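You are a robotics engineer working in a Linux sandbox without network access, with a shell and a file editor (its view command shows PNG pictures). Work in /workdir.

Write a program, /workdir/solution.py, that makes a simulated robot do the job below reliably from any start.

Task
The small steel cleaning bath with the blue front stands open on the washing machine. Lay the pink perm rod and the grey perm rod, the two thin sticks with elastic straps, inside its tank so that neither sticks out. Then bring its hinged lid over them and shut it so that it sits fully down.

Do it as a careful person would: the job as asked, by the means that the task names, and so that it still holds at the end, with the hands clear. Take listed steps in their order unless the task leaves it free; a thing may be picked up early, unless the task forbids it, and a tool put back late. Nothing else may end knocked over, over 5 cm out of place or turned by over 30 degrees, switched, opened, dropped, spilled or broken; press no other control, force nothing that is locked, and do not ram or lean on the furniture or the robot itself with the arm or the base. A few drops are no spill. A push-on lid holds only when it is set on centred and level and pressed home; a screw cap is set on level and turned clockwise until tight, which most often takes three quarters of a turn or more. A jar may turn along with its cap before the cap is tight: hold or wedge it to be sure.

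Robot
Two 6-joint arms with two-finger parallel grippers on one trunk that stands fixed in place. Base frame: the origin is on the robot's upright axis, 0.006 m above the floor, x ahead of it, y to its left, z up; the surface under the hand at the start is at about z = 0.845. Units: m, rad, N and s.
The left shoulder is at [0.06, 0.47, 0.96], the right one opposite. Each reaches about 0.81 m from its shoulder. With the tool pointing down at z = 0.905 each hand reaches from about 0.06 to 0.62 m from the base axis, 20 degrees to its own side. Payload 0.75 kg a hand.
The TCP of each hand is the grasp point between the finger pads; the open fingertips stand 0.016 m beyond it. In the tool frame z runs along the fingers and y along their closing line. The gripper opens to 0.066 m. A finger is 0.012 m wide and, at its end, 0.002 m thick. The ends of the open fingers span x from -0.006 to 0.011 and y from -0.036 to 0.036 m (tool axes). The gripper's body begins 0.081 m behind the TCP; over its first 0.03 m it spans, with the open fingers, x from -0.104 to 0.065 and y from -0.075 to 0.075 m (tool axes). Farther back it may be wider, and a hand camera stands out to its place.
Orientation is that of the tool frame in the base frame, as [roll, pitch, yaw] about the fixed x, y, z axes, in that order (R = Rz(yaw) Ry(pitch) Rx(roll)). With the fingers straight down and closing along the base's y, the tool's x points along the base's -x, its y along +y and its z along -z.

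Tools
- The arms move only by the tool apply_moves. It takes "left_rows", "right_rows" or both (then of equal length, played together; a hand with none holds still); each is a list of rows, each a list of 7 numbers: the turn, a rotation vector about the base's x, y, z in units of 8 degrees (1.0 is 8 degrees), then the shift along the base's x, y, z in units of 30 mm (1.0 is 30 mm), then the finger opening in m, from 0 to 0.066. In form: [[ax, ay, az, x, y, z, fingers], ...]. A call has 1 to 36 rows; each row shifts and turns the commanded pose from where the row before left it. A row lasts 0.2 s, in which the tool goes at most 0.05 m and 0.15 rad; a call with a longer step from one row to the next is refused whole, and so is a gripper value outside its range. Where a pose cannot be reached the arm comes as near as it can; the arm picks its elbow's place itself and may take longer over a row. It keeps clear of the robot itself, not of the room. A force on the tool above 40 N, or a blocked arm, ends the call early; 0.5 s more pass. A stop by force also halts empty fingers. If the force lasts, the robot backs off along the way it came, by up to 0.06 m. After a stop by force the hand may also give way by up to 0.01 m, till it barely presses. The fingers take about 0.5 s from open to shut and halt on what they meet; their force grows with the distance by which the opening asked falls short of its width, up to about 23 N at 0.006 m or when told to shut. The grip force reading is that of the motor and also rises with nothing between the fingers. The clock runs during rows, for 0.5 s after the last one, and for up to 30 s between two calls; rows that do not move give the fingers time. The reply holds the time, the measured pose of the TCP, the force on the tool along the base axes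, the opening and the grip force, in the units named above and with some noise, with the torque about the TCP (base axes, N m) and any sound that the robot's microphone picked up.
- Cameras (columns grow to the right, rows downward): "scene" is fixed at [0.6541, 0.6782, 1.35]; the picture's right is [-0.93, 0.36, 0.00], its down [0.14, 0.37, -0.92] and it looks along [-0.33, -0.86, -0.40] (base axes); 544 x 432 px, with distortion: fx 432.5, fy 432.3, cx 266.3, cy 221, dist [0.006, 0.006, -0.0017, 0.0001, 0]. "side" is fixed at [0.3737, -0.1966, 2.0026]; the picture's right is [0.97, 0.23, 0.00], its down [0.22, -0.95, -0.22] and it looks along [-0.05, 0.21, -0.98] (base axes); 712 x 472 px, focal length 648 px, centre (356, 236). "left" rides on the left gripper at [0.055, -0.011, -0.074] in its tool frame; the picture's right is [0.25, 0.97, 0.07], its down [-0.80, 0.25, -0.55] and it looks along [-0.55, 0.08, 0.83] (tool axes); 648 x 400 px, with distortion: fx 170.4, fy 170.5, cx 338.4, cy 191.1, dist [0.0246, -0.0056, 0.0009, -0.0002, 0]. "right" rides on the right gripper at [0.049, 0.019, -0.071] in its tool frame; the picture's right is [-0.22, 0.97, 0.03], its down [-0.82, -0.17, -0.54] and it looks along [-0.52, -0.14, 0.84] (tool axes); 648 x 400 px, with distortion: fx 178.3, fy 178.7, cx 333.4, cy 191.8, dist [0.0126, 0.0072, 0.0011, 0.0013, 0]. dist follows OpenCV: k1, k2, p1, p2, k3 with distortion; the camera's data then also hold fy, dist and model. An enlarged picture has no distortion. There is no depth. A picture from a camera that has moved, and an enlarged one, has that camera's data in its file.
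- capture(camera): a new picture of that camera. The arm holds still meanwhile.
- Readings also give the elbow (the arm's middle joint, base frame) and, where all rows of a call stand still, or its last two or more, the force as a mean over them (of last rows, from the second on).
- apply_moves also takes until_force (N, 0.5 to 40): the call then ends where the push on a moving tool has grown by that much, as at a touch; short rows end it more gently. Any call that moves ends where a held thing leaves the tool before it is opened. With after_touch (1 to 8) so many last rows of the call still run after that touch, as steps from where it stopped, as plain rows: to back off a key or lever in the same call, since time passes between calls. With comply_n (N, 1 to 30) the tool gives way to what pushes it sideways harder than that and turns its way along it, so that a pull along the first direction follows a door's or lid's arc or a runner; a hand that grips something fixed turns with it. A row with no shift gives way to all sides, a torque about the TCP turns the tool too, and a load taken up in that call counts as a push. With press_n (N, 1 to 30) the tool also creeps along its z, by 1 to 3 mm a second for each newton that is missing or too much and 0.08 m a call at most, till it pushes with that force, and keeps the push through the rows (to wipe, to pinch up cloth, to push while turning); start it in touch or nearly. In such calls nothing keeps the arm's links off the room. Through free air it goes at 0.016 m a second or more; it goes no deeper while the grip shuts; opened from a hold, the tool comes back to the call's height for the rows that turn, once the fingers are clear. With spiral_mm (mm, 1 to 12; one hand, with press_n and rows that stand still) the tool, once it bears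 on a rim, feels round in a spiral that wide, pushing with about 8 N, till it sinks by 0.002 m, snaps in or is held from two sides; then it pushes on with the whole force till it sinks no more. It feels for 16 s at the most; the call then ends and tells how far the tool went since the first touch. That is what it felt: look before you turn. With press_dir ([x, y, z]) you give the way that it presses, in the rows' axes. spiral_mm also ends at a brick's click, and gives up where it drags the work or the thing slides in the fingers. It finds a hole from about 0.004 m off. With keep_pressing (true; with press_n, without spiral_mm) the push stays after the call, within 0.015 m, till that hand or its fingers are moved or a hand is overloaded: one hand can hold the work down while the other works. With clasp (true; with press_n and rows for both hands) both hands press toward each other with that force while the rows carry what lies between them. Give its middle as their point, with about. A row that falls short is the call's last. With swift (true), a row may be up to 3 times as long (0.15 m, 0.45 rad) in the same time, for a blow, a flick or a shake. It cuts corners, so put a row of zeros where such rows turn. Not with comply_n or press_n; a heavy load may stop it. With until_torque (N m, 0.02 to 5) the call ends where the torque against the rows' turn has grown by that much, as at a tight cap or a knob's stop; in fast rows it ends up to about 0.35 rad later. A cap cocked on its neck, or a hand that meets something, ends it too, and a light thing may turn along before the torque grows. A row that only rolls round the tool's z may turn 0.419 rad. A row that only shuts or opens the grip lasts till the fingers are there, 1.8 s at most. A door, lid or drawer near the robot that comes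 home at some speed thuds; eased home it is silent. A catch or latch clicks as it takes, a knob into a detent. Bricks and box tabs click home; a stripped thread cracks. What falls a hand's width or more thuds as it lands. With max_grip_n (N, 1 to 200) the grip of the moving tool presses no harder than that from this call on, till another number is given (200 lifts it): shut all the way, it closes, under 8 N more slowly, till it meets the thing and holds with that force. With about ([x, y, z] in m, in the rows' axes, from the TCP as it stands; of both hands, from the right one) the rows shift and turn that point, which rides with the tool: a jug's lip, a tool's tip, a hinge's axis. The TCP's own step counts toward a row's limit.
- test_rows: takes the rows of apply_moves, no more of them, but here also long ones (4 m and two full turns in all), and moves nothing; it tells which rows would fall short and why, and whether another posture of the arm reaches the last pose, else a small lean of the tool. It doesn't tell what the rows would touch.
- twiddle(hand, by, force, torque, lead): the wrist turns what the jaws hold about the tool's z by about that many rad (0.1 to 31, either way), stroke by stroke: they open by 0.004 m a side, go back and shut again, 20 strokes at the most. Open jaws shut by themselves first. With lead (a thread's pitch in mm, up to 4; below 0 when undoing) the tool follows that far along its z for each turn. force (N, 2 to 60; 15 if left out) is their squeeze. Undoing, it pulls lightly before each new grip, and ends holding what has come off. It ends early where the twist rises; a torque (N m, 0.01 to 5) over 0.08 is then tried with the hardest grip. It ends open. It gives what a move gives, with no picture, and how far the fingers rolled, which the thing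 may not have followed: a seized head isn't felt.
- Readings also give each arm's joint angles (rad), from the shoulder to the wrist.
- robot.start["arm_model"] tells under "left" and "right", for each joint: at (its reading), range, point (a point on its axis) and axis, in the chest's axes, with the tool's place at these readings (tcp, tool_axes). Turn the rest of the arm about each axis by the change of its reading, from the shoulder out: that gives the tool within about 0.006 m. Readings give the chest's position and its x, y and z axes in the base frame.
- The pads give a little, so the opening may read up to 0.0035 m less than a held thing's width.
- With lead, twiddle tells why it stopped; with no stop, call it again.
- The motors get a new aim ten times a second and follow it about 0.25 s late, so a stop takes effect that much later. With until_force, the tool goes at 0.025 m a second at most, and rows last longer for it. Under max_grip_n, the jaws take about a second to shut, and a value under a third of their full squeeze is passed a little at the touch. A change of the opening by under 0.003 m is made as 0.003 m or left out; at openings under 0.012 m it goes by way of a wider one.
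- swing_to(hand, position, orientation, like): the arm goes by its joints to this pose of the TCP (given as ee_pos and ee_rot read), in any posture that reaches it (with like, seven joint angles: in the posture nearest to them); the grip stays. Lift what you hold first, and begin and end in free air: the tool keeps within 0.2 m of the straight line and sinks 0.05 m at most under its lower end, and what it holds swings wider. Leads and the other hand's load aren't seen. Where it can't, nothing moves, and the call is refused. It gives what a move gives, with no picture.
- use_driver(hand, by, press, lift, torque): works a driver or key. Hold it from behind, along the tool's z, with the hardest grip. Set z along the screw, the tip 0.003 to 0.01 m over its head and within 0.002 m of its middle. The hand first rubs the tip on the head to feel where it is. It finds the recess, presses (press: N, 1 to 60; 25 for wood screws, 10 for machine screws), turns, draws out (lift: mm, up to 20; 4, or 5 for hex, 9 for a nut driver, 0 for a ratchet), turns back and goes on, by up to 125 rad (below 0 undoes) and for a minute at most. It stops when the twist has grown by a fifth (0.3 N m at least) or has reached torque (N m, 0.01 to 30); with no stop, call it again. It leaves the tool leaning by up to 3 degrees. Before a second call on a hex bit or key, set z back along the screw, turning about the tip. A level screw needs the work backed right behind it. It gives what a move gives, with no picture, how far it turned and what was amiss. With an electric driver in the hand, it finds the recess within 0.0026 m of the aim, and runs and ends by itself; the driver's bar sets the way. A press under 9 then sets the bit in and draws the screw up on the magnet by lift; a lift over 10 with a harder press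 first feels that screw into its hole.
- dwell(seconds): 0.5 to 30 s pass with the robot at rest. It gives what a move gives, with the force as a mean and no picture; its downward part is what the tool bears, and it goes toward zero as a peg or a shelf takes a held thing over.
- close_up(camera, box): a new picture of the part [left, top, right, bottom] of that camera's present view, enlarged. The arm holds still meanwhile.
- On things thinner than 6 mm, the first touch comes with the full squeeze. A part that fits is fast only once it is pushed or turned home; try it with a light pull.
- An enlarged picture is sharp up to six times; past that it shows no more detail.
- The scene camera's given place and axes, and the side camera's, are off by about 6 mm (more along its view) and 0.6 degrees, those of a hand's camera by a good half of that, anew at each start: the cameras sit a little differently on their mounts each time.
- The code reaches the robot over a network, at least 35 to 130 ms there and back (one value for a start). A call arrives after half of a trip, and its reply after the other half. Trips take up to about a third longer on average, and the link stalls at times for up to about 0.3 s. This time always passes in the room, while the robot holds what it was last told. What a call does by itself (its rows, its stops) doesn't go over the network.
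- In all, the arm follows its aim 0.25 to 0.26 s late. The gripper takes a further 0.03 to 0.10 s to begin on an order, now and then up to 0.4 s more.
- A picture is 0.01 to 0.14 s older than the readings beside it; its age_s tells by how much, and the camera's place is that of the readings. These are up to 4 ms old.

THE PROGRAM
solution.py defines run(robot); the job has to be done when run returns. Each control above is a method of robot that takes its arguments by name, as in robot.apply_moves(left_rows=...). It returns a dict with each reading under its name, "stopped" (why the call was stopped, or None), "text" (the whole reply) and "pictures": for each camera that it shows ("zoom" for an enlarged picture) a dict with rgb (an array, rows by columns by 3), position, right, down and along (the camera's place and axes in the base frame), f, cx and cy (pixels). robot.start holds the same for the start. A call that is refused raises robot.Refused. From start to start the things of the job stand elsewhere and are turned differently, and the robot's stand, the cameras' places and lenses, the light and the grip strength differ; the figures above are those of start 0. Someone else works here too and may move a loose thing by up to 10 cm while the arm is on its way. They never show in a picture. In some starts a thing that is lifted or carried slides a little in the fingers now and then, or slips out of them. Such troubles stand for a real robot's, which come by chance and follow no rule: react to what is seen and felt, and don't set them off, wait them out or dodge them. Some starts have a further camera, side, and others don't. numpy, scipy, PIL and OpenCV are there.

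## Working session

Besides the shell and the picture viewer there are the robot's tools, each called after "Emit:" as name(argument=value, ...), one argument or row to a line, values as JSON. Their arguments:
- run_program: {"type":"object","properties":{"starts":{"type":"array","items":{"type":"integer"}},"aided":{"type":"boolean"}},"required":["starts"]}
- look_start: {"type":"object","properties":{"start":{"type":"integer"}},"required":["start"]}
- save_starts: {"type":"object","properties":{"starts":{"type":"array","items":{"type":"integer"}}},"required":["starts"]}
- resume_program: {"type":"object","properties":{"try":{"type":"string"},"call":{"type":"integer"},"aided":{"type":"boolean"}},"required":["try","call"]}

Start 0 reads:
clock: 0.0
left_ee_pos: [0.2561, 0.1372, 1.1792]
left_ee_rot: [3.131, -0.005, 3.14]
left_contact_force: [-0.3, -0.8, 0.8]
left_wrist_torque: [-0.05, -0.03, 0.03]
left_finger_gap: 0.066
left_finger_force: 0.1
left_joint angles: [1.038, 0.216, 0.0, 0.873, 0.0, 2.063, 1.037]
left_elbow: [0.1221, 0.3641, 1.24]
right_ee_pos: [0.3006, -0.4697, 1.1574]
right_ee_rot: [3.141, -0.009, -3.137]
right_contact_force: [-0.8, 0.1, -0.3]
right_wrist_torque: [-0.03, 0.05, -0.02]
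right_finger_gap: 0.066
right_finger_force: 0.1
right_joint angles: [0.002, -0.335, 0.0, 1.587, 0.0, 1.899, -0.003]
right_elbow: [0.0182, -0.4701, 1.2631]
chest position: [-0.0001, 0.0001, 0.96]
chest axes: [[1.0, 0.0, 0.0], [0.0, 1.0, 0.0], [0.0, 0.0, 1.0]]
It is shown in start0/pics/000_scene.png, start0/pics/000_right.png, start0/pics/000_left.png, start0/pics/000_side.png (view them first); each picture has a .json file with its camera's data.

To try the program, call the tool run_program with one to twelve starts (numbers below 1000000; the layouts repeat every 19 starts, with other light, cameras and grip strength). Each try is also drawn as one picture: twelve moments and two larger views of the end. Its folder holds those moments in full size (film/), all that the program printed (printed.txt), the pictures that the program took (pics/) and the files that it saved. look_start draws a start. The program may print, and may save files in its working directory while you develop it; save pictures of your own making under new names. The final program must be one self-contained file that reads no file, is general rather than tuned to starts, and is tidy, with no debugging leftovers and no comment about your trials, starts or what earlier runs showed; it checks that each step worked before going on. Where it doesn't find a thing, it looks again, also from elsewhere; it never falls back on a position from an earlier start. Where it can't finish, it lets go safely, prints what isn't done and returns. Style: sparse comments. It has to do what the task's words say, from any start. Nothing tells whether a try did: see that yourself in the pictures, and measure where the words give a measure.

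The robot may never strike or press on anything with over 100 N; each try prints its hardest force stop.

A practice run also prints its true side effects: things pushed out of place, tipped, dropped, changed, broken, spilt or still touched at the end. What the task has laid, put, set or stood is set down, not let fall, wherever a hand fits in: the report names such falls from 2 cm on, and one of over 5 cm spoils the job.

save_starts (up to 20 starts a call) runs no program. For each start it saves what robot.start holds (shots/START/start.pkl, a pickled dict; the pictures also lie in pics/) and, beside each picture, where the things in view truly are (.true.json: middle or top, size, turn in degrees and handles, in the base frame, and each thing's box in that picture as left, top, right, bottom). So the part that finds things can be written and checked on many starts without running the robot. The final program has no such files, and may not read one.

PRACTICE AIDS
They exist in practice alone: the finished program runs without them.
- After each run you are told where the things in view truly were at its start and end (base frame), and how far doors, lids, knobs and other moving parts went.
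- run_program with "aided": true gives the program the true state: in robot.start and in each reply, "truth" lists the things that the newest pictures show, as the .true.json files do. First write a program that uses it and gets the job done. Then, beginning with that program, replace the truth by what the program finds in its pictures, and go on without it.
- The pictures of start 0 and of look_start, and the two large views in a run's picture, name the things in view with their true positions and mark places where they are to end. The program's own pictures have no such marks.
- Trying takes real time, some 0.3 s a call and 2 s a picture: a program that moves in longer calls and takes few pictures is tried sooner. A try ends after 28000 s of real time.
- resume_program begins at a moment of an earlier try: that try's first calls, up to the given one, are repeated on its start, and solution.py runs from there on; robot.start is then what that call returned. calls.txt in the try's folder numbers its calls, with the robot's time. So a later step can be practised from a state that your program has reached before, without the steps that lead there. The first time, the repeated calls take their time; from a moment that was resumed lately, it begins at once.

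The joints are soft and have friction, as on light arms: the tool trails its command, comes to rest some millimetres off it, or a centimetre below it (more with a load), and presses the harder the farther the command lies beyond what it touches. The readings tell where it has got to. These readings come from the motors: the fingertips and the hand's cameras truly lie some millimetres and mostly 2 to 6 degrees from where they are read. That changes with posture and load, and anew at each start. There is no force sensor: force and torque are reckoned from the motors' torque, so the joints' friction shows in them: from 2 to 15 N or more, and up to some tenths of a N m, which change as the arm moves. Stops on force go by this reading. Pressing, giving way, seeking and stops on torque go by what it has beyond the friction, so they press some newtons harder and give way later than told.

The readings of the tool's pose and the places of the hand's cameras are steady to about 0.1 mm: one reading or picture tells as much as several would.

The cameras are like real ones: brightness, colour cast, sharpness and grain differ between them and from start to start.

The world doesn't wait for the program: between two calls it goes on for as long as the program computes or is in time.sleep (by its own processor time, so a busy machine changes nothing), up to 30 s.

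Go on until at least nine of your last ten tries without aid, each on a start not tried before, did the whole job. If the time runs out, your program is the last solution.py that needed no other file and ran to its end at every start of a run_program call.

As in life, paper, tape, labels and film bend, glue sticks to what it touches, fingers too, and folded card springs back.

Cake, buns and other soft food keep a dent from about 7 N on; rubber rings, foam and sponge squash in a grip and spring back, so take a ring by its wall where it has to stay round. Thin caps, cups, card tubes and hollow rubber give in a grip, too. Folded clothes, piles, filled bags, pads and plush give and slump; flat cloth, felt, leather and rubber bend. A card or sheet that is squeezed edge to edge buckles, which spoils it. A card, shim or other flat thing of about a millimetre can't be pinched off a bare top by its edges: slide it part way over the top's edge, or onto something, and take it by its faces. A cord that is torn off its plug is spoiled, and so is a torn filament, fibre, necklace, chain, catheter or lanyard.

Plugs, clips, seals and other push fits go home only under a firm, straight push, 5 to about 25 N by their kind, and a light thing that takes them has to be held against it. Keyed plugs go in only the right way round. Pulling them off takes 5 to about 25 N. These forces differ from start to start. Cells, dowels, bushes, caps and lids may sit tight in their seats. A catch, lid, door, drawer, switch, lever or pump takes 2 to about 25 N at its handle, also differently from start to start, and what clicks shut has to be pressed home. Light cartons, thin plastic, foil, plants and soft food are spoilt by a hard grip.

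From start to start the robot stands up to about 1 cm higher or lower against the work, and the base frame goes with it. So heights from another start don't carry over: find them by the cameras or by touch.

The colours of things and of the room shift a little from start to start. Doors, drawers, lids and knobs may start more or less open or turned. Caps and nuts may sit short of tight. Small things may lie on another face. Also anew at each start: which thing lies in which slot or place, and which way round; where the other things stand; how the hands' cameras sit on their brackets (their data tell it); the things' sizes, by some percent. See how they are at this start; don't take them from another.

```bash
cd /workdir; ls -laR . | head -50; cat start0/pics/*.json; nproc; python3 -V
```

```text
.:
total 16
drwxr-xr-x  4 agent agent 4096 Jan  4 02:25 .
drwxr-xr-x 22 root  root  4096 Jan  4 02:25 ..
drwxr-xr-x  2 agent agent 4096 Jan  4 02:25 pics
drwxr-xr-x  3 agent agent 4096 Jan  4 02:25 start0

./pics:
total 8
drwxr-xr-x 2 agent agent 4096 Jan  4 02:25 .
drwxr-xr-x 4 agent agent 4096 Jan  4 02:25 ..

./start0:
total 12
drwxr-xr-x 3 agent agent 4096 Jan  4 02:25 .
drwxr-xr-x 4 agent agent 4096 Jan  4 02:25 ..
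drwxr-xr-x 2 agent agent 4096 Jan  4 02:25 pics

./start0/pics:
total 1428
drwxr-xr-x 2 agent agent   4096 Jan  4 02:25 .
drwxr-xr-x 3 agent agent   4096 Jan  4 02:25 ..
-rw-r--r-- 1 agent agent    277 Jan  1  1970 000_left.json
-rw-r--r-- 1 agent agent 401484 Jan  1  1970 000_left.png
-rw-r--r-- 1 agent agent    278 Jan  1  1970 000_right.json
-rw-r--r-- 1 agent agent 269625 Jan  1  1970 000_right.png
-rw-r--r-- 1 agent agent    271 Jan  1  1970 000_scene.json
-rw-r--r-- 1 agent agent 300850 Jan  1  1970 000_scene.png
-rw-r--r-- 1 agent agent    197 Jan  1  1970 000_side.json
-rw-r--r-- 1 agent agent 457670 Jan  1  1970 000_side.png
{"position": [0.2011, 0.1249, 1.2542], "right": [-0.2498, 0.9666, -0.0577], "down": [0.7993, 0.2395, 0.551], "along": [0.5464, 0.0915, -0.8325], "f": 170.4, "cx": 338.4, "cy": 191.1, "fy": 170.5, "dist": [0.0246, -0.0056, 0.0009, -0.0002, 0], "model": "radial", "age_s": 0.017}{"position": [0.2537, -0.4503, 1.2288], "right": [0.2164, 0.9758, -0.0323], "down": [0.8286, -0.1659, 0.5347], "along": [0.5164, -0.1426, -0.8444], "f": 178.3, "cx": 333.4, "cy": 191.8, "fy": 178.7, "dist": [0.0126, 0.0072, 0.0011, 0.0013, 0], "model": "radial", "age_s": 0.046}{"position": [0.6541, 0.6782, 1.35], "right": [-0.9348, 0.3551, 0.0], "down": [0.1424, 0.3748, -0.9161], "along": [-0.3253, -0.8564, -0.401], "f": 432.5, "cx": 266.3, "cy": 221.0, "fy": 432.3, "dist": [0.006, 0.006, -0.0017, 0.0001, 0], "model": "radial", "age_s": 0.063}{"position": [0.3737, -0.1966, 2.0026], "right": [0.9741, 0.2259, 0.0], "down": [0.2206, -0.951, -0.2167], "along": [-0.0489, 0.2111, -0.9762], "f": 648.4, "cx": 356.0, "cy": 236.0, "age_s": 0.107}2
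Python 3.13.15
```

View /workdir/start0/pics/000_scene.png

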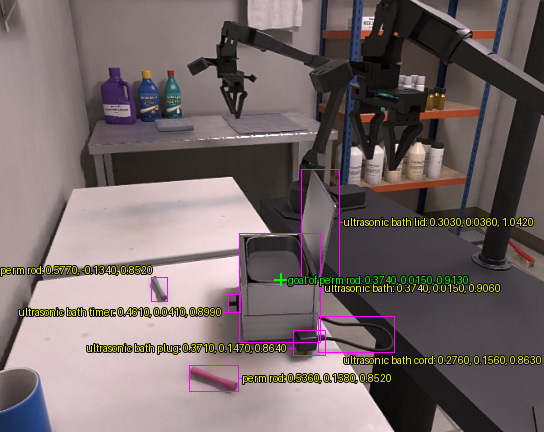

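View /workdir/start0/pics/000_side.png

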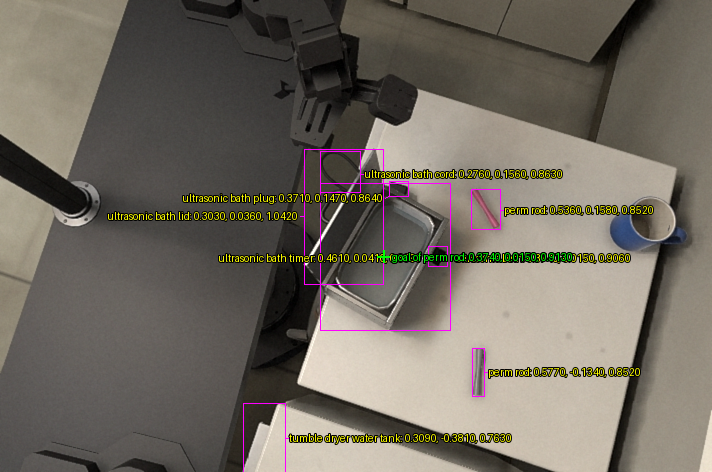

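View /workdir/start0/pics/000_left.png

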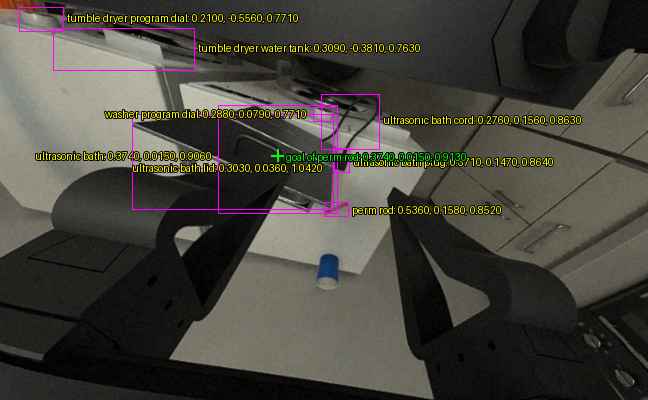

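View /workdir/start0/pics/000_right.png

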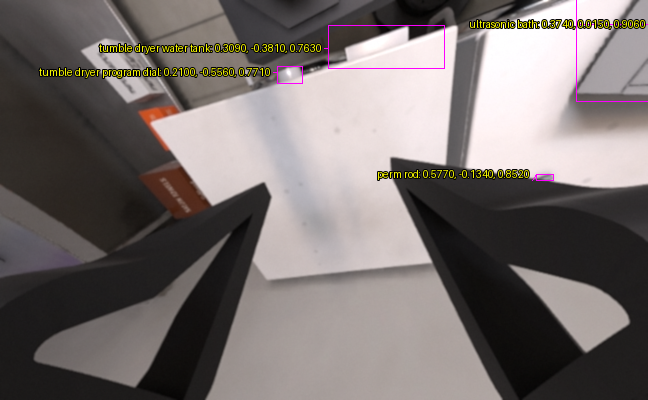

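Emit:
save_starts(
  starts=[0,1,2,3,4,5,6,7,8,9,10,11,12,13,14,15,16,17,18,19],
)

```text
shots/0: start.pkl, pics/000_scene.true.json, pics/000_right.true.json, pics/000_left.true.json, pics/000_side.true.json
shots/1: start.pkl, pics/000_scene.true.json, pics/000_right.true.json, pics/000_left.true.json, pics/000_side.true.json
shots/2: start.pkl, pics/000_scene.true.json, pics/000_right.true.json, pics/000_left.true.json, pics/000_side.true.json
shots/3: start.pkl, pics/000_scene.true.json, pics/000_right.true.json, pics/000_left.true.json, pics/000_side.true.json
shots/4: start.pkl, pics/000_scene.true.json, pics/000_right.true.json, pics/000_left.true.json, pics/000_side.true.json
shots/5: start.pkl, pics/000_scene.true.json, pics/000_right.true.json, pics/000_left.true.json, pics/000_side.true.json
shots/6: start.pkl, pics/000_scene.true.json, pics/000_right.true.json, pics/000_left.true.json, pics/000_side.true.json
shots/7: start.pkl, pics/000_scene.true.json, pics/000_right.true.json, pics/000_left.true.json, pics/000_side.true.json
shots/8: start.pkl, pics/000_scene.true.json, pics/000_right.true.json, pics/000_left.true.json, pics/000_side.true.json
shots/9: start.pkl, pics/000_scene.true.json, pics/000_right.true.json, pics/000_left.true.json, pics/000_side.true.json
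shots/10: start.pkl, pics/000_scene.true.json, pics/000_right.true.json, pics/000_left.true.json, pics/000_side.true.json
shots/11: start.pkl, pics/000_scene.true.json, pics/000_right.true.json, pics/000_left.true.json, pics/000_side.true.json
shots/12: start.pkl, pics/000_scene.true.json, pics/000_right.true.json, pics/000_left.true.json, pics/000_side.true.json
shots/13: start.pkl, pics/000_scene.true.json, pics/000_right.true.json, pics/000_left.true.json, pics/000_side.true.json
shots/14: start.pkl, pics/000_scene.true.json, pics/000_right.true.json, pics/000_left.true.json, pics/000_side.true.json
shots/15: start.pkl, pics/000_scene.true.json, pics/000_right.true.json, pics/000_left.true.json, pics/000_side.true.json
shots/16: start.pkl, pics/000_scene.true.json, pics/000_right.true.json, pics/000_left.true.json, pics/000_side.true.json
start 17: the simulator could not run this start; take another
shots/18: start.pkl, pics/000_scene.true.json, pics/000_right.true.json, pics/000_left.true.json, pics/000_side.true.json
shots/19: start.pkl, pics/000_scene.true.json, pics/000_right.true.json, pics/000_left.true.json, pics/000_side.true.json
```

```bash
cd /workdir; ls shots/0 shots/0/pics; cat shots/0/pics/000_side.true.json; echo; cat shots/0/pics/000_scene.true.json; python3 -c "
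import pickle
d=pickle.load(open('shots/0/start.pkl','rb'))
for k,v in d.items():
    if k!='pictures': print(k,':',v)
for k,v in d['pictures'].items(): print(k,{a:b for a,b in v.items() if a!='rgb'})
"
```

```text
shots/0:
pics
start.pkl

shots/0/pics:
000_left.json
000_left.png
000_left.true.json
000_right.json
000_right.png
000_right.true.json
000_scene.json
000_scene.png
000_scene.true.json
000_side.json
000_side.png
000_side.true.json
{"time_s": 0.0, "things": [{"name": "perm rod", "centre": [0.536, 0.158, 0.852], "size": [0.08, 0.013, 0.014], "yaw": 132.0, "tilt": 0, "foot_top_z": [0.844, 0.859], "box": [471, 189, 500, 229]}, {"name": "ultrasonic bath", "centre": [0.374, 0.015, 0.906], "size": [0.2, 0.132, 0.122], "yaw": 73.0, "tilt": 0, "foot_top_z": [0.844, 0.967], "box": [320, 183, 450, 330]}, {"name": "perm rod", "centre": [0.577, -0.134, 0.852], "size": [0.08, 0.013, 0.014], "yaw": -84.0, "tilt": 0, "foot_top_z": [0.844, 0.859], "box": [472, 348, 484, 396]}, {"name": "ultrasonic bath lid", "centre": [0.303, 0.036, 1.042], "handles": [[0.274, 0.045, 1.074]], "moves": "turns", "axis": [-0.29, -0.96, 0.0], "pivot": [0.311, 0.034, 0.972], "now": 97.7, "shut_open": [0.0, 100.0], "box": [304, 149, 383, 284]}, {"name": "ultrasonic bath cord", "centre": [0.276, 0.156, 0.863], "corners": [[0.238, 0.201, 0.855], [0.222, 0.172, 0.863], [0.327, 0.092, 0.87], [0.339, 0.15, 0.868]], "top_z": 0.873, "box": [320, 151, 360, 192]}, {"name": "ultrasonic bath plug", "centre": [0.371, 0.147, 0.864], "size": [0.028, 0.036, 0.038], "yaw": -96.0, "tilt": 4, "foot_top_z": [0.843, 0.884], "box": [389, 181, 408, 196]}, {"name": "ultrasonic bath timer", "centre": [0.461, 0.041, 0.899], "handles": [[0.467, 0.039, 0.899]], "moves": "turns", "axis": [-0.96, 0.29, 0.0], "pivot": [0.453, 0.044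, 0.899], "now": 0.0, "shut_open": [0.0, 240.0], "box": [428, 246, 447, 266]}, {"name": "tumble dryer water tank", "centre": [0.309, -0.381, 0.763], "handles": [[0.214, -0.371, 0.746]], "moves": "slides", "axis": [-1.0, 0.09, 0.0], "now": 0.0, "shut_open": [0.0, 0.2], "box": [243, 403, 285, 472]}, {"name": "tumble dryer program dial", "centre": [0.21, -0.556, 0.771], "handles": [[0.208, -0.556, 0.771]], "moves": "turns", "axis": [1.0, -0.09, 0.0], "pivot": [0.221, -0.557, 0.771], "now": -0.0, "shut_open": [0.0, 315.0]}, {"name": "washer program dial", "centre": [0.288, 0.079, 0.771], "handles": [[0.286, 0.079, 0.771]], "moves": "turns", "axis": [1.0, -0.09, 0.0], "pivot": [0.299, 0.078, 0.771], "now": -0.0, "shut_open": [0.0, 315.0]}]}
{"time_s": 0.0, "things": [{"name": "perm rod", "centre": [0.536, 0.158, 0.852], "size": [0.08, 0.013, 0.014], "yaw": 132.0, "tilt": 0, "foot_top_z": [0.844, 0.859], "box": [189, 365, 238, 391]}, {"name": "ultrasonic bath", "centre": [0.374, 0.015, 0.906], "size": [0.2, 0.132, 0.122], "yaw": 73.0, "tilt": 0, "foot_top_z": [0.844, 0.967], "box": [239, 233, 320, 342]}, {"name": "perm rod", "centre": [0.577, -0.134, 0.852], "size": [0.08, 0.013, 0.014], "yaw": -84.0, "tilt": 0, "foot_top_z": [0.844, 0.859], "box": [151, 277, 167, 301]}, {"name": "ultrasonic bath lid", "centre": [0.303, 0.036, 1.042], "handles": [[0.274, 0.045, 1.074]], "moves": "turns", "axis": [-0.29, -0.96, 0.0], "pivot": [0.311, 0.034, 0.972], "now": 97.7, "shut_open": [0.0, 100.0], "box": [301, 169, 339, 277]}, {"name": "ultrasonic bath cord", "centre": [0.276, 0.156, 0.863], "corners": [[0.238, 0.201, 0.855], [0.222, 0.172, 0.863], [0.327, 0.092, 0.87], [0.339, 0.15, 0.868]], "top_z": 0.873, "box": [318, 316, 394, 352]}, {"name": "ultrasonic bath plug", "centre": [0.371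, 0.147, 0.864], "size": [0.028, 0.036, 0.038], "yaw": -96.0, "tilt": 4, "foot_top_z": [0.843, 0.884], "box": [293, 330, 325, 355]}, {"name": "ultrasonic bath timer", "centre": [0.461, 0.041, 0.899], "handles": [[0.467, 0.039, 0.899]], "moves": "turns", "axis": [-0.96, 0.29, 0.0], "pivot": [0.453, 0.044, 0.899], "now": 0.0, "shut_open": [0.0, 240.0], "box": [228, 294, 240, 312]}, {"name": "tumble dryer water tank", "centre": [0.309, -0.381, 0.763], "handles": [[0.214, -0.371, 0.746]], "moves": "slides", "axis": [-1.0, 0.09, 0.0], "now": 0.0, "shut_open": [0.0, 0.2]}, {"name": "tumble dryer program dial", "centre": [0.21, -0.556, 0.771], "handles": [[0.208, -0.556, 0.771]], "moves": "turns", "axis": [1.0, -0.09, 0.0], "pivot": [0.221, -0.557, 0.771], "now": -0.0, "shut_open": [0.0, 315.0]}, {"name": "washer program dial", "centre": [0.288, 0.079, 0.771], "handles": [[0.286, 0.079, 0.771]], "moves": "turns", "axis": [1.0, -0.09, 0.0], "pivot": [0.299, 0.078, 0.771], "now": -0.0, "shut_open": [0.0, 315.0]}]}stopped : None
text : clock: 0.0
left_ee_pos: [0.2561, 0.1372, 1.1792]
left_ee_rot: [3.131, -0.005, 3.14]
left_contact_force: [-0.3, -0.8, 0.8]
left_wrist_torque: [-0.05, -0.03, 0.03]
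left_finger_gap: 0.066
left_finger_force: 0.1
left_joint angles: [1.038, 0.216, 0.0, 0.873, 0.0, 2.063, 1.037]
left_elbow: [0.1221, 0.3641, 1.24]
right_ee_pos: [0.3006, -0.4697, 1.1574]
right_ee_rot: [3.141, -0.009, -3.137]
right_contact_force: [-0.8, 0.1, -0.3]
right_wrist_torque: [-0.03, 0.05, -0.02]
right_finger_gap: 0.066
right_finger_force: 0.1
right_joint angles: [0.002, -0.335, 0.0, 1.587, 0.0, 1.899, -0.003]
right_elbow: [0.0182, -0.4701, 1.2631]
chest position: [-0.0001, 0.0001, 0.96]
chest axes: [[1.0, 0.0, 0.0], [0.0, 1.0, 0.0], [0.0, 0.0, 1.0]]
clock : 0.0
left_ee_pos : [0.2561, 0.1372, 1.1792]
left_ee_rot : [3.131, -0.005, 3.14]
left_contact_force : [-0.3, -0.8, 0.8]
left_wrist_torque : [-0.05, -0.03, 0.03]
left_finger_gap : 0.066
left_finger_force : 0.1
left_joint angles : [1.038, 0.216, 0.0, 0.873, 0.0, 2.063, 1.037]
left_elbow : [0.1221, 0.3641, 1.24]
right_ee_pos : [0.3006, -0.4697, 1.1574]
right_ee_rot : [3.141, -0.009, -3.137]
right_contact_force : [-0.8, 0.1, -0.3]
right_wrist_torque : [-0.03, 0.05, -0.02]
right_finger_gap : 0.066
right_finger_force : 0.1
right_joint angles : [0.002, -0.335, 0.0, 1.587, 0.0, 1.899, -0.003]
right_elbow : [0.0182, -0.4701, 1.2631]
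chest position : [-0.0001, 0.0001, 0.96]
chest axes : [[1.0, 0.0, 0.0], [0.0, 1.0, 0.0], [0.0, 0.0, 1.0]]
arm_model : {'left': {'at': [1.03899, 0.21677, 0.0, 0.87319, 0.0, 2.0635, 1.03725], 'range': [[-3.05433, 3.05433], [-1.81514, 1.22173], [0.0, 0.0], [0.03491, 3.10669], [-3.05433, 3.05433], [-1.8326, 2.19911], [-3.05433, 3.05433]], 'point': [[0.06, 0.47, -0.0481], [0.06, 0.47, 0.0], [0.06, 0.47, 0.0], [0.1222, 0.3643, 0.2802], [0.2121, 0.2114, 0.3727], [0.2571, 0.135, 0.4189], [0.2565, 0.1361, 0.3142]], 'axis': [[0.0, 0.0, -1.0], [0.8619, 0.5071, 0.0], [0.0, 0.0, 0.0], [0.8619, 0.5071, 0.0], [-0.4496, 0.7642, -0.4626], [0.8619, 0.5071, 0.0001], [0.0059, -0.0102, 0.9999]], 'slides': [False, False, False, False, False, False, False], 'tcp': [0.256, 0.1371, 0.2192], 'tool_axes': [[-1.0, 0.0009, 0.0051], [0.001, 0.9999, 0.0102], [-0.0051, 0.0102, -0.9999]]}, 'right': {'at': [0.00175, -0.3351, 0.0, 1.58616, 0.0007, 1.89927, -0.00332], 'range': [[-3.05433, 3.05433], [-1.81514, 1.22173], [0.0, 0.0], [0.03491, 3.10669], [-3.05433, 3.05433], [-1.8326, 2.19911], [-3.05433, 3.05433]], 'point': [[0.06, -0.47, -0.048], [0.06, -0.47, 0.0], [0.06, -0.47, 0.0], [0.0176, -0.4701, 0.3029], [0.2074, -0.4697, 0.3658], [0.3024, -0.4696, 0.3972], [0.3014, -0.4695, 0.2925]], 'axis': [[0.0, 0.0, 1.0], [-0.0017, 1.0, 0.0], [0.0, 0.0, 0.0], [-0.0017, 1.0, 0.0], [0.9493, 0.0016, 0.3144], [-0.0019, 1.0, 0.0007], [-0.0087, 0.0007, -1.0]], 'slides': [False, False, False, False, False, False, False], 'tcp': [0.3007, -0.4695, 0.1975], 'tool_axes': [[-1.0, -0.0044, 0.0079], [-0.0044, 1.0, 0.0007], [-0.0079, 0.0007, -1.0]]}}
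scene {'position': array([0.6541, 0.6782, 1.35  ]), 'right': array([-0.9348,  0.3551,  0.    ]), 'down': array([ 0.1424,  0.3748, -0.9161]), 'along': array([-0.3253, -0.8564, -0.401 ]), 'f': 432.5, 'cx': 266.3, 'cy': 221.0, 'fy': 432.3, 'dist': array([ 0.006 ,  0.006 , -0.0017,  0.0001,  0.    ]), 'model': 'radial', 'age_s': 0.063}
right {'position': array([ 0.2537, -0.4503,  1.2288]), 'right': array([ 0.2164,  0.9758, -0.0323]), 'down': array([ 0.8286, -0.1659,  0.5347]), 'along': array([ 0.5164, -0.1426, -0.8444]), 'f': 178.3, 'cx': 333.4, 'cy': 191.8, 'fy': 178.7, 'dist': array([0.0126, 0.0072, 0.0011, 0.0013, 0.    ]), 'model': 'radial', 'age_s': 0.046}
left {'position': array([0.2011, 0.1249, 1.2542]), 'right': array([-0.2498,  0.9666, -0.0577]), 'down': array([0.7993, 0.2395, 0.551 ]), 'along': array([ 0.5464,  0.0915, -0.8325]), 'f': 170.4, 'cx': 338.4, 'cy': 191.1, 'fy': 170.5, 'dist': array([ 0.0246, -0.0056,  0.0009, -0.0002,  0.    ]), 'model': 'radial', 'age_s': 0.017}
side {'position': array([ 0.3737, -0.1966,  2.0026]), 'right': array([0.9741, 0.2259, 0.    ]), 'down': array([ 0.2206, -0.951 , -0.2167]), 'along': array([-0.0489,  0.2111, -0.9762]), 'f': 648.4, 'cx': 356.0, 'cy': 236.0, 'age_s': 0.107}
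```

```bash
cd /workdir; cat > summ.py <<'E'
import pickle,json,glob,sys,os
import numpy as np
np.set_printoptions(precision=3,suppress=True)
def truth(s):
    T={}
    for f in glob.glob(f'shots/{s}/pics/*.true.json'):
        for t in json.load(open(f))['things']:
            T[(t['name'],tuple(t['centre']))]=t
    return list(T.values())
if __name__=='__main__':
  for s in (sys.argv[1:] or sorted(map(int,os.listdir('shots')))):
    d=pickle.load(open(f'shots/{s}/start.pkl','rb'))
    print('==',s,'L',d['left_ee_pos'],'R',d['right_ee_pos'])
    for c in ('scene','side'):
        if c in d['pictures']:
            p=d['pictures'][c];print('  ',c,p['position'],p['along'],p['f'],p['rgb'].shape)
    for t in sorted(truth(s),key=lambda t:t['name']):
        if 'dial' in t['name'] or 'dryer' in t['name'] or 'cord' in t['name'] or 'timer' in t['name']: continue
        print('     ',{k:v for k,v in t.items() if k not in('box','moves','shut_open')})
E
python3 summ.py
```

```text
== 0 L [0.2561, 0.1372, 1.1792] R [0.3006, -0.4697, 1.1574]
   scene [0.654 0.678 1.35 ] [-0.325 -0.856 -0.401] 432.5 (432, 544, 3)
   side [ 0.374 -0.197  2.003] [-0.049  0.211 -0.976] 648.4 (472, 712, 3)
      {'name': 'perm rod', 'centre': [0.536, 0.158, 0.852], 'size': [0.08, 0.013, 0.014], 'yaw': 132.0, 'tilt': 0, 'foot_top_z': [0.844, 0.859]}
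      {'name': 'perm rod', 'centre': [0.577, -0.134, 0.852], 'size': [0.08, 0.013, 0.014], 'yaw': -84.0, 'tilt': 0, 'foot_top_z': [0.844, 0.859]}
      {'name': 'ultrasonic bath', 'centre': [0.374, 0.015, 0.906], 'size': [0.2, 0.132, 0.122], 'yaw': 73.0, 'tilt': 0, 'foot_top_z': [0.844, 0.967]}
      {'name': 'ultrasonic bath lid', 'centre': [0.303, 0.036, 1.042], 'handles': [[0.274, 0.045, 1.074]], 'axis': [-0.29, -0.96, 0.0], 'pivot': [0.311, 0.034, 0.972], 'now': 97.7}
      {'name': 'ultrasonic bath plug', 'centre': [0.371, 0.147, 0.864], 'size': [0.028, 0.036, 0.038], 'yaw': -96.0, 'tilt': 4, 'foot_top_z': [0.843, 0.884]}
== 1 L [0.2626, 0.1252, 1.1806] R [0.3, -0.4701, 1.1572]
   scene [ 0.695 -0.879  1.444] [-0.388  0.834 -0.392] 593.4 (432, 544, 3)
   side [0.629 0.114 1.998] [-0.239 -0.131 -0.962] 574.1 (472, 712, 3)
      {'name': 'perm rod', 'centre': [0.479, -0.167, 0.854], 'size': [0.076, 0.012, 0.015], 'yaw': 180.0, 'tilt': 0, 'foot_top_z': [0.846, 0.861]}
      {'name': 'perm rod', 'centre': [0.532, 0.329, 0.854], 'size': [0.076, 0.012, 0.015], 'yaw': -101.0, 'tilt': 0, 'foot_top_z': [0.846, 0.861]}
      {'name': 'ultrasonic bath', 'centre': [0.385, 0.02, 0.908], 'size': [0.2, 0.132, 0.122], 'yaw': -83.0, 'tilt': 0, 'foot_top_z': [0.846, 0.969]}
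      {'name': 'ultrasonic bath lid', 'centre': [0.454, 0.029, 1.044], 'handles': [[0.483, 0.032, 1.078]], 'axis': [-0.12, 0.99, 0.0], 'pivot': [0.45, 0.028, 0.974], 'now': 94.4}
== 2 L [0.2792, 0.2185, 1.1766] R [0.3, -0.4698, 1.1578]
   scene [0.015 1.112 1.395] [ 0.27  -0.908 -0.321] 599.3 (432, 544, 3)
   side [ 0.001 -0.044  1.945] [ 0.302 -0.07  -0.951] 648.4 (472, 712, 3)
      {'name': 'perm rod', 'centre': [0.391, -0.155, 0.849], 'size': [0.076, 0.012, 0.015], 'yaw': 73.0, 'tilt': 0, 'foot_top_z': [0.842, 0.857]}
      {'name': 'perm rod', 'centre': [0.387, 0.311, 0.849], 'size': [0.076, 0.012, 0.015], 'yaw': -180.0, 'tilt': 0, 'foot_top_z': [0.842, 0.857]}
      {'name': 'ultrasonic bath', 'centre': [0.433, 0.132, 0.903], 'size': [0.2, 0.132, 0.122], 'yaw': 76.0, 'tilt': 0, 'foot_top_z': [0.842, 0.964]}
      {'name': 'ultrasonic bath lid', 'centre': [0.358, 0.151, 1.039], 'handles': [[0.327, 0.159, 1.07]], 'axis': [-0.24, -0.97, 0.0], 'pivot': [0.369, 0.148, 0.97], 'now': 100.0}
      {'name': 'ultrasonic bath plug', 'centre': [0.418, 0.266, 0.861], 'size': [0.028, 0.036, 0.038], 'yaw': -89.0, 'tilt': 3, 'foot_top_z': [0.841, 0.881]}
      {'name': 'washer soap drawer', 'centre': [0.353, 0.217, 0.761], 'handles': [[0.248, 0.216, 0.743]], 'axis': [-1.0, -0.06, 0.0], 'now': 0.0}
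== 3 L [0.3001, 0.4699, 1.1575] R [0.3005, -0.4705, 1.1573]
   scene [ 0.434 -0.105  2.031] [-0.027  0.065 -0.998] 549.0 (432, 544, 3)
   side [0.165 0.402 2.304] [ 0.202 -0.323 -0.925] 648.4 (472, 712, 3)
      {'name': 'perm rod', 'centre': [0.433, 0.162, 0.86], 'size': [0.075, 0.012, 0.015], 'yaw': 170.0, 'tilt': 0, 'foot_top_z': [0.853, 0.868]}
      {'name': 'perm rod', 'centre': [0.567, -0.264, 0.86], 'size': [0.075, 0.012, 0.015], 'yaw': 42.0, 'tilt': 0, 'foot_top_z': [0.853, 0.868]}
      {'name': 'ultrasonic bath', 'centre': [0.517, 0.036, 0.914], 'size': [0.2, 0.132, 0.122], 'yaw': 14.0, 'tilt': 0, 'foot_top_z': [0.853, 0.975]}
      {'name': 'ultrasonic bath lid', 'centre': [0.5, 0.101, 1.051], 'handles': [[0.493, 0.128, 1.086]], 'axis': [-0.97, -0.25, 0.0], 'pivot': [0.501, 0.1, 0.981], 'now': 92.5}
== 4 L [0.3001, 0.1897, 1.1839] R [0.3006, -0.4701, 1.1576]
   scene [ 0.242 -0.922  1.309] [ 0.168  0.956 -0.24 ] 593.4 (432, 544, 3)
   side [ 0.569 -0.194  1.965] [-0.262  0.11  -0.959] 648.4 (472, 712, 3)
      {'name': 'perm rod', 'centre': [0.503, -0.12, 0.856], 'size': [0.076, 0.012, 0.014], 'yaw': -157.0, 'tilt': 0, 'foot_top_z': [0.849, 0.863]}
      {'name': 'perm rod', 'centre': [0.412, 0.283, 0.856], 'size': [0.076, 0.012, 0.014], 'yaw': 151.0, 'tilt': 0, 'foot_top_z': [0.849, 0.863]}
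      {'name': 'ultrasonic bath', 'centre': [0.535, 0.034, 0.91], 'size': [0.2, 0.132, 0.122], 'yaw': -120.0, 'tilt': 0, 'foot_top_z': [0.849, 0.971]}
      {'name': 'ultrasonic bath lid', 'centre': [0.601, -0.004, 1.046], 'handles': [[0.629, -0.021, 1.077]], 'axis': [0.51, 0.86, 0.0], 'pivot': [0.592, 0.001, 0.977], 'now': 100.0}
      {'name': 'washer soap drawer', 'centre': [0.362, 0.221, 0.768], 'handles': [[0.257, 0.218, 0.75]], 'axis': [-1.0, -0.08, 0.0], 'now': 0.0}
== 5 L [0.3007, 0.4696, 1.1766] R [0.2577, -0.134, 1.18]
   scene [-0.039 -1.061  1.458] [ 0.286  0.887 -0.363] 581.7 (432, 544, 3)
   side [0.396 0.434 1.913] [-0.078 -0.458 -0.886] 632.2 (472, 712, 3)
      {'name': 'perm rod', 'centre': [0.395, -0.317, 0.852], 'size': [0.074, 0.012, 0.014], 'yaw': -180.0, 'tilt': 0, 'foot_top_z': [0.845, 0.859]}
      {'name': 'perm rod', 'centre': [0.59, 0.162, 0.852], 'size': [0.074, 0.012, 0.014], 'yaw': 36.0, 'tilt': 0, 'foot_top_z': [0.845, 0.859]}
      {'name': 'ultrasonic bath', 'centre': [0.355, 0.008, 0.906], 'size': [0.2, 0.132, 0.122], 'yaw': -91.0, 'tilt': 0, 'foot_top_z': [0.845, 0.967]}
      {'name': 'ultrasonic bath lid', 'centre': [0.426, 0.006, 1.043], 'handles': [[0.456, 0.005, 1.076]], 'axis': [0.02, 1.0, 0.0], 'pivot': [0.421, 0.006, 0.973], 'now': 95.5}
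      {'name': 'washer power button', 'centre': [0.275, -0.17, 0.756], 'handles': [[0.273, -0.17, 0.756]], 'axis': [1.0, -0.08, 0.0], 'now': -0.0}
      {'name': 'washer start button', 'centre': [0.267, -0.275, 0.756], 'handles': [[0.265, -0.274, 0.756]], 'axis': [1.0, -0.08, 0.0], 'now': -0.0}
== 6 L [0.3002, 0.4696, 1.1851] R [0.2623, -0.1237, 1.19]
   scene [-0.227  0.786  1.238] [ 0.624 -0.756 -0.196] 587.5 (432, 544, 3)
   side [0.092 0.329 1.917] [ 0.261 -0.353 -0.898] 647.1 (472, 712, 3)
      {'name': 'perm rod', 'centre': [0.46, 0.25, 0.863], 'size': [0.079, 0.013, 0.015], 'yaw': -81.0, 'tilt': 0, 'foot_top_z': [0.856, 0.87]}
      {'name': 'perm rod', 'centre': [0.394, -0.228, 0.863], 'size': [0.079, 0.013, 0.015], 'yaw': -1.0, 'tilt': 0, 'foot_top_z': [0.856, 0.87]}
      {'name': 'ultrasonic bath', 'centre': [0.387, 0.02, 0.917], 'size': [0.2, 0.132, 0.122], 'yaw': -133.0, 'tilt': 0, 'foot_top_z': [0.856, 0.978]}
      {'name': 'ultrasonic bath lid', 'centre': [0.443, -0.033, 1.053], 'handles': [[0.466, -0.055, 1.084]], 'axis': [0.69, 0.73, 0.0], 'pivot': [0.435, -0.025, 0.984], 'now': 100.0}
      {'name': 'washer power button', 'centre': [0.272, -0.12, 0.766], 'handles': [[0.27, -0.12, 0.766]], 'axis': [1.0, 0.01, 0.0], 'now': -0.0}
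      {'name': 'washer start button', 'centre': [0.272, -0.225, 0.766], 'handles': [[0.271, -0.225, 0.766]], 'axis': [1.0, 0.01, 0.0], 'now': -0.0}
== 7 L [0.2663, 0.1165, 1.182] R [0.3001, -0.4702, 1.1568]
   scene [ 0.569 -0.91   1.385] [-0.227  0.913 -0.34 ] 581.7 (432, 544, 3)
   side [ 0.346 -0.369  1.912] [ 0.03   0.368 -0.929] 648.4 (472, 712, 3)
      {'name': 'perm rod', 'centre': [0.369, -0.193, 0.855], 'size': [0.077, 0.013, 0.015], 'yaw': -125.0, 'tilt': 0, 'foot_top_z': [0.848, 0.863]}
      {'name': 'perm rod', 'centre': [0.32, 0.171, 0.855], 'size': [0.077, 0.013, 0.015], 'yaw': 9.0, 'tilt': 0, 'foot_top_z': [0.848, 0.863]}
      {'name': 'ultrasonic bath', 'centre': [0.488, 0.043, 0.909], 'size': [0.2, 0.132, 0.122], 'yaw': -99.0, 'tilt': 0, 'foot_top_z': [0.848, 0.97]}
      {'name': 'ultrasonic bath lid', 'centre': [0.556, 0.032, 1.046], 'handles': [[0.584, 0.027, 1.08]], 'axis': [0.16, 0.99, 0.0], 'pivot': [0.554, 0.032, 0.976], 'now': 93.0}
      {'name': 'washer soap drawer', 'centre': [0.363, 0.197, 0.767], 'handles': [[0.258, 0.2, 0.749]], 'axis': [-1.0, -0.02, 0.0], 'now': 0.0}
== 8 L [0.2589, 0.1311, 1.1761] R [0.2727, -0.1005, 1.1748]
   scene [ 0.223 -0.73   1.27 ] [ 0.268  0.922 -0.278] 469.8 (432, 544, 3)
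   side [ 0.43  -0.257  1.834] [ 0.016  0.326 -0.945] 616.9 (472, 712, 3)
      {'name': 'perm rod', 'centre': [0.565, -0.19, 0.848], 'size': [0.076, 0.012, 0.014], 'yaw': 120.0, 'tilt': 0, 'foot_top_z': [0.841, 0.855]}
      {'name': 'perm rod', 'centre': [0.476, 0.24, 0.848], 'size': [0.076, 0.012, 0.014], 'yaw': 140.0, 'tilt': 0, 'foot_top_z': [0.841, 0.855]}
      {'name': 'ultrasonic bath', 'centre': [0.518, 0.035, 0.902], 'size': [0.2, 0.132, 0.122], 'yaw': -119.0, 'tilt': 0, 'foot_top_z': [0.841, 0.964]}
      {'name': 'ultrasonic bath lid', 'centre': [0.585, -0.003, 1.038], 'handles': [[0.613, -0.018, 1.069]], 'axis': [0.49, 0.87, 0.0], 'pivot': [0.575, 0.003, 0.969], 'now': 100.0}
      {'name': 'washer power button', 'centre': [0.271, -0.12, 0.752], 'handles': [[0.269, -0.12, 0.752]], 'axis': [1.0, 0.06, 0.0], 'now': -0.0}
      {'name': 'washer soap drawer', 'centre': [0.335, 0.22, 0.761], 'handles': [[0.229, 0.218, 0.742]], 'axis': [-1.0, -0.06, 0.0], 'now': 0.0}
      {'name': 'washer start button', 'centre': [0.277, -0.225, 0.752], 'handles': [[0.276, -0.225, 0.752]], 'axis': [1.0, 0.06, 0.0], 'now': -0.0}
== 9 L [0.2523, 0.144, 1.1936] R [0.3002, -0.4703, 1.1572]
   scene [0.361 1.098 1.454] [ 0.066 -0.933 -0.354] 617.5 (432, 544, 3)
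   side [ 0.546 -0.042  1.985] [-0.134  0.004 -0.991] 563.5 (472, 712, 3)
      {'name': 'perm rod', 'centre': [0.41, -0.243, 0.866], 'size': [0.076, 0.012, 0.014], 'yaw': -39.0, 'tilt': 0, 'foot_top_z': [0.859, 0.873]}
      {'name': 'perm rod', 'centre': [0.482, 0.255, 0.866], 'size': [0.076, 0.012, 0.014], 'yaw': 25.0, 'tilt': 0, 'foot_top_z': [0.859, 0.873]}
      {'name': 'ultrasonic bath', 'centre': [0.548, 0.051, 0.92], 'size': [0.2, 0.132, 0.122], 'yaw': -67.0, 'tilt': 0, 'foot_top_z': [0.859, 0.981]}
      {'name': 'ultrasonic bath lid', 'centre': [0.619, 0.08, 1.056], 'handles': [[0.649, 0.093, 1.087]], 'axis': [-0.39, 0.92, 0.0], 'pivot': [0.609, 0.076, 0.987], 'now': 100.0}
      {'name': 'washer soap drawer', 'centre': [0.364, 0.214, 0.779], 'handles': [[0.259, 0.216, 0.76]], 'axis': [-1.0, -0.03, 0.0], 'now': 0.0}
== 10 L [0.3001, 0.4706, 1.1569] R [0.2999, -0.4697, 1.1577]
   scene [ 0.71  -0.899  1.343] [-0.372  0.869 -0.326] 524.9 (432, 544, 3)
   side [ 0.672 -0.063  2.02 ] [-0.271  0.032 -0.962] 560.3 (472, 712, 3)
      {'name': 'perm rod', 'centre': [0.646, 0.201, 0.859], 'size': [0.078, 0.013, 0.015], 'yaw': -83.0, 'tilt': 0, 'foot_top_z': [0.851, 0.866]}
      {'name': 'perm rod', 'centre': [0.645, -0.245, 0.859], 'size': [0.078, 0.013, 0.015], 'yaw': -31.0, 'tilt': 0, 'foot_top_z': [0.851, 0.866]}
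      {'name': 'ultrasonic bath', 'centre': [0.455, 0.004, 0.912], 'size': [0.2, 0.132, 0.122], 'yaw': 3.0, 'tilt': 0, 'foot_top_z': [0.851, 0.973]}
      {'name': 'ultrasonic bath lid', 'centre': [0.452, 0.073, 1.049], 'handles': [[0.45, 0.101, 1.084]], 'axis': [-1.0, -0.05, 0.0], 'pivot': [0.452, 0.07, 0.979], 'now': 93.3}
== 11 L [0.3003, 0.4697, 1.1761] R [0.2958, -0.1963, 1.1802]
   scene [0.016 0.871 1.333] [ 0.358 -0.876 -0.324] 562.2 (432, 544, 3)
   side [0.423 0.068 1.962] [-0.103 -0.082 -0.991] 648.4 (472, 712, 3)
      {'name': 'perm rod', 'centre': [0.366, 0.275, 0.853], 'size': [0.076, 0.012, 0.015], 'yaw': 167.0, 'tilt': 0, 'foot_top_z': [0.845, 0.86]}
      {'name': 'perm rod', 'centre': [0.429, -0.234, 0.853], 'size': [0.076, 0.012, 0.015], 'yaw': 23.0, 'tilt': 0, 'foot_top_z': [0.845, 0.86]}
      {'name': 'ultrasonic bath', 'centre': [0.51, -0.07, 0.906], 'size': [0.2, 0.132, 0.122], 'yaw': -139.0, 'tilt': 0, 'foot_top_z': [0.845, 0.967]}
      {'name': 'ultrasonic bath lid', 'centre': [0.561, -0.128, 1.042], 'handles': [[0.582, -0.152, 1.073]], 'axis': [0.75, 0.66, 0.0], 'pivot': [0.554, -0.12, 0.973], 'now': 100.0}
      {'name': 'washer power button', 'centre': [0.322, -0.147, 0.756], 'handles': [[0.32, -0.147, 0.756]], 'axis': [1.0, 0.06, 0.0], 'now': -0.0}
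      {'name': 'washer start button', 'centre': [0.328, -0.252, 0.756], 'handles': [[0.326, -0.252, 0.756]], 'axis': [1.0, 0.06, 0.0], 'now': -0.0}
== 12 L [0.3057, 0.1805, 1.1827] R [0.3001, -0.4704, 1.1583]
   scene [ 0.437 -1.724  1.499] [-0.067  0.968 -0.242] 581.7 (432, 544, 3)
   side [ 0.603 -0.005  1.971] [-0.21  -0.1   -0.973] 628.2 (472, 712, 3)
      {'name': 'perm rod', 'centre': [0.385, -0.159, 0.855], 'size': [0.075, 0.012, 0.014], 'yaw': -75.0, 'tilt': 0, 'foot_top_z': [0.848, 0.862]}
      {'name': 'perm rod', 'centre': [0.521, 0.227, 0.855], 'size': [0.075, 0.012, 0.014], 'yaw': -128.0, 'tilt': 0, 'foot_top_z': [0.848, 0.862]}
      {'name': 'ultrasonic bath', 'centre': [0.39, 0.093, 0.909], 'size': [0.2, 0.132, 0.122], 'yaw': -96.0, 'tilt': 0, 'foot_top_z': [0.848, 0.97]}
      {'name': 'ultrasonic bath lid', 'centre': [0.458, 0.086, 1.046], 'handles': [[0.486, 0.083, 1.081]], 'axis': [0.1, 1.0, 0.0], 'pivot': [0.456, 0.086, 0.976], 'now': 93.1}
      {'name': 'washer soap drawer', 'centre': [0.391, 0.243, 0.768], 'handles': [[0.286, 0.254, 0.749]], 'axis': [-1.0, 0.06, 0.0], 'now': 0.0}
== 13 L [0.2999, 0.4708, 1.1573] R [0.2998, -0.4693, 1.1576]
   scene [ 0.418 -1.28   1.282] [-0.054  0.986 -0.16 ] 593.4 (432, 544, 3)
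   side [0.686 0.066 1.98 ] [-0.311 -0.036 -0.95 ] 539.6 (472, 712, 3)
      {'name': 'perm rod', 'centre': [0.598, 0.172, 0.865], 'size': [0.075, 0.012, 0.015], 'yaw': -78.0, 'tilt': 0, 'foot_top_z': [0.858, 0.872]}
      {'name': 'perm rod', 'centre': [0.394, -0.156, 0.865], 'size': [0.075, 0.012, 0.015], 'yaw': 95.0, 'tilt': 0, 'foot_top_z': [0.858, 0.872]}
      {'name': 'ultrasonic bath', 'centre': [0.457, 0.016, 0.919], 'size': [0.2, 0.132, 0.122], 'yaw': 8.0, 'tilt': 0, 'foot_top_z': [0.858, 0.98]}
      {'name': 'ultrasonic bath lid', 'centre': [0.447, 0.089, 1.055], 'handles': [[0.443, 0.119, 1.088]], 'axis': [-0.99, -0.14, 0.0], 'pivot': [0.448, 0.082, 0.986], 'now': 96.9}
== 14 L [0.3007, 0.4697, 1.1873] R [0.2611, -0.128, 1.1907]
   scene [0.121 0.351 1.927] [ 0.203 -0.371 -0.906] 581.7 (432, 544, 3)
   side [0.737 0.215 2.254] [-0.368 -0.086 -0.926] 648.4 (472, 712, 3)
      {'name': 'perm rod', 'centre': [0.392, 0.205, 0.864], 'size': [0.075, 0.012, 0.015], 'yaw': 19.0, 'tilt': 0, 'foot_top_z': [0.856, 0.871]}
      {'name': 'perm rod', 'centre': [0.449, -0.217, 0.864], 'size': [0.075, 0.012, 0.015], 'yaw': 74.0, 'tilt': 0, 'foot_top_z': [0.856, 0.871]}
      {'name': 'ultrasonic bath', 'centre': [0.412, -0.042, 0.918], 'size': [0.2, 0.132, 0.122], 'yaw': 26.0, 'tilt': 0, 'foot_top_z': [0.856, 0.979]}
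      {'name': 'ultrasonic bath lid', 'centre': [0.379, 0.027, 1.053], 'handles': [[0.365, 0.056, 1.085]], 'axis': [-0.9, -0.43, 0.0], 'pivot': [0.384, 0.017, 0.984], 'now': 100.0}
      {'name': 'ultrasonic bath plug', 'centre': [0.47, 0.107, 0.876], 'size': [0.028, 0.036, 0.038], 'yaw': -85.0, 'tilt': 7, 'foot_top_z': [0.855, 0.897]}
== 15 L [0.2715, 0.2276, 1.1787] R [0.3003, -0.4699, 1.1573]
   scene [0.001 0.786 1.276] [ 0.454 -0.832 -0.319] 566.6 (432, 544, 3)
   side [-0.032 -0.195  1.945] [ 0.424  0.107 -0.899] 648.4 (472, 712, 3)
      {'name': 'perm rod', 'centre': [0.4, 0.298, 0.851], 'size': [0.077, 0.013, 0.014], 'yaw': -107.0, 'tilt': 0, 'foot_top_z': [0.844, 0.858]}
      {'name': 'perm rod', 'centre': [0.412, -0.138, 0.851], 'size': [0.077, 0.013, 0.014], 'yaw': -88.0, 'tilt': 0, 'foot_top_z': [0.844, 0.858]}
      {'name': 'ultrasonic bath', 'centre': [0.426, 0.113, 0.905], 'size': [0.2, 0.132, 0.122], 'yaw': 97.0, 'tilt': 0, 'foot_top_z': [0.844, 0.966]}
      {'name': 'ultrasonic bath lid', 'centre': [0.35, 0.105, 1.041], 'handles': [[0.318, 0.101, 1.072]], 'axis': [0.12, -0.99, 0.0], 'pivot': [0.36, 0.106, 0.972], 'now': 100.0}
      {'name': 'ultrasonic bath plug', 'centre': [0.385, 0.228, 0.863], 'size': [0.028, 0.036, 0.038], 'yaw': -85.0, 'tilt': 4, 'foot_top_z': [0.843, 0.883]}
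      {'name': 'washer soap drawer', 'centre': [0.349, 0.232, 0.763], 'handles': [[0.244, 0.227, 0.745]], 'axis': [-1.0, -0.1, 0.0], 'now': 0.0}
== 16 L [0.2722, 0.2275, 1.1783] R [0.3005, -0.4701, 1.1575]
   scene [-0.324 -1.085  1.37 ] [ 0.495  0.844 -0.208] 599.3 (432, 544, 3)
   side [ 0.568 -0.11   1.968] [-0.253 -0.001 -0.968] 648.4 (472, 712, 3)
      {'name': 'perm rod', 'centre': [0.56, -0.085, 0.851], 'size': [0.077, 0.013, 0.015], 'yaw': -25.0, 'tilt': 0, 'foot_top_z': [0.843, 0.858]}
      {'name': 'perm rod', 'centre': [0.301, 0.321, 0.851], 'size': [0.077, 0.013, 0.015], 'yaw': -46.0, 'tilt': 0, 'foot_top_z': [0.843, 0.858]}
      {'name': 'ultrasonic bath', 'centre': [0.456, 0.126, 0.904], 'size': [0.2, 0.132, 0.122], 'yaw': -149.0, 'tilt': 0, 'foot_top_z': [0.843, 0.966]}
      {'name': 'ultrasonic bath lid', 'centre': [0.49, 0.068, 1.041], 'handles': [[0.504, 0.044, 1.076]], 'axis': [0.86, 0.51, 0.0], 'pivot': [0.489, 0.069, 0.971], 'now': 92.3}
      {'name': 'washer soap drawer', 'centre': [0.313, 0.235, 0.763], 'handles': [[0.208, 0.23, 0.744]], 'axis': [-1.0, -0.1, 0.0], 'now': 0.0}
== 18 L [0.2898, 0.2044, 1.1862] R [0.3005, -0.4703, 1.1576]
   scene [-0.655  0.481  1.595] [ 0.811 -0.408 -0.419] 575.9 (432, 544, 3)
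   side [ 0.147 -0.283  1.972] [ 0.114  0.364 -0.924] 648.4 (472, 712, 3)
      {'name': 'perm rod', 'centre': [0.522, 0.178, 0.859], 'size': [0.078, 0.013, 0.015], 'yaw': -100.0, 'tilt': 0, 'foot_top_z': [0.851, 0.866]}
      {'name': 'perm rod', 'centre': [0.368, -0.129, 0.859], 'size': [0.078, 0.013, 0.015], 'yaw': -1.0, 'tilt': 0, 'foot_top_z': [0.851, 0.866]}
      {'name': 'ultrasonic bath', 'centre': [0.367, 0.087, 0.912], 'size': [0.2, 0.132, 0.122], 'yaw': 14.0, 'tilt': 0, 'foot_top_z': [0.851, 0.973]}
      {'name': 'ultrasonic bath lid', 'centre': [0.35, 0.159, 1.049], 'handles': [[0.343, 0.189, 1.081]], 'axis': [-0.97, -0.23, 0.0], 'pivot': [0.352, 0.152, 0.979], 'now': 97.4}
      {'name': 'ultrasonic bath plug', 'centre': [0.479, 0.18, 0.87], 'size': [0.028, 0.036, 0.038], 'yaw': -93.0, 'tilt': 1, 'foot_top_z': [0.851, 0.89]}
      {'name': 'washer soap drawer', 'centre': [0.329, 0.221, 0.771], 'handles': [[0.224, 0.222, 0.752]], 'axis': [-1.0, -0.03, 0.0], 'now': 0.0}
== 19 L [0.269, 0.1105, 1.1789] R [0.2613, -0.1258, 1.1786]
   scene [0.178 0.812 1.353] [ 0.135 -0.923 -0.36 ] 580.9 (432, 544, 3)
   side [ 0.275 -0.046  1.92 ] [ 0.059  0.151 -0.987] 648.4 (472, 712, 3)
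      {'name': 'perm rod', 'centre': [0.536, 0.158, 0.852], 'size': [0.08, 0.013, 0.014], 'yaw': 132.0, 'tilt': 0, 'foot_top_z': [0.844, 0.859]}
      {'name': 'perm rod', 'centre': [0.577, -0.134, 0.852], 'size': [0.08, 0.013, 0.014], 'yaw': -84.0, 'tilt': 0, 'foot_top_z': [0.844, 0.859]}
      {'name': 'ultrasonic bath', 'centre': [0.374, 0.015, 0.906], 'size': [0.2, 0.132, 0.122], 'yaw': 73.0, 'tilt': 0, 'foot_top_z': [0.844, 0.967]}
      {'name': 'ultrasonic bath lid', 'centre': [0.303, 0.036, 1.042], 'handles': [[0.274, 0.045, 1.074]], 'axis': [-0.29, -0.96, 0.0], 'pivot': [0.311, 0.034, 0.972], 'now': 97.7}
      {'name': 'ultrasonic bath plug', 'centre': [0.371, 0.147, 0.864], 'size': [0.028, 0.036, 0.038], 'yaw': -96.0, 'tilt': 4, 'foot_top_z': [0.843, 0.884]}
      {'name': 'washer power button', 'centre': [0.282, -0.076, 0.755], 'handles': [[0.28, -0.076, 0.755]], 'axis': [1.0, -0.09, 0.0], 'now': -0.0}
      {'name': 'washer start button', 'centre': [0.273, -0.181, 0.755], 'handles': [[0.271, -0.181, 0.755]], 'axis': [1.0, -0.09, 0.0], 'now': -0.0}
```

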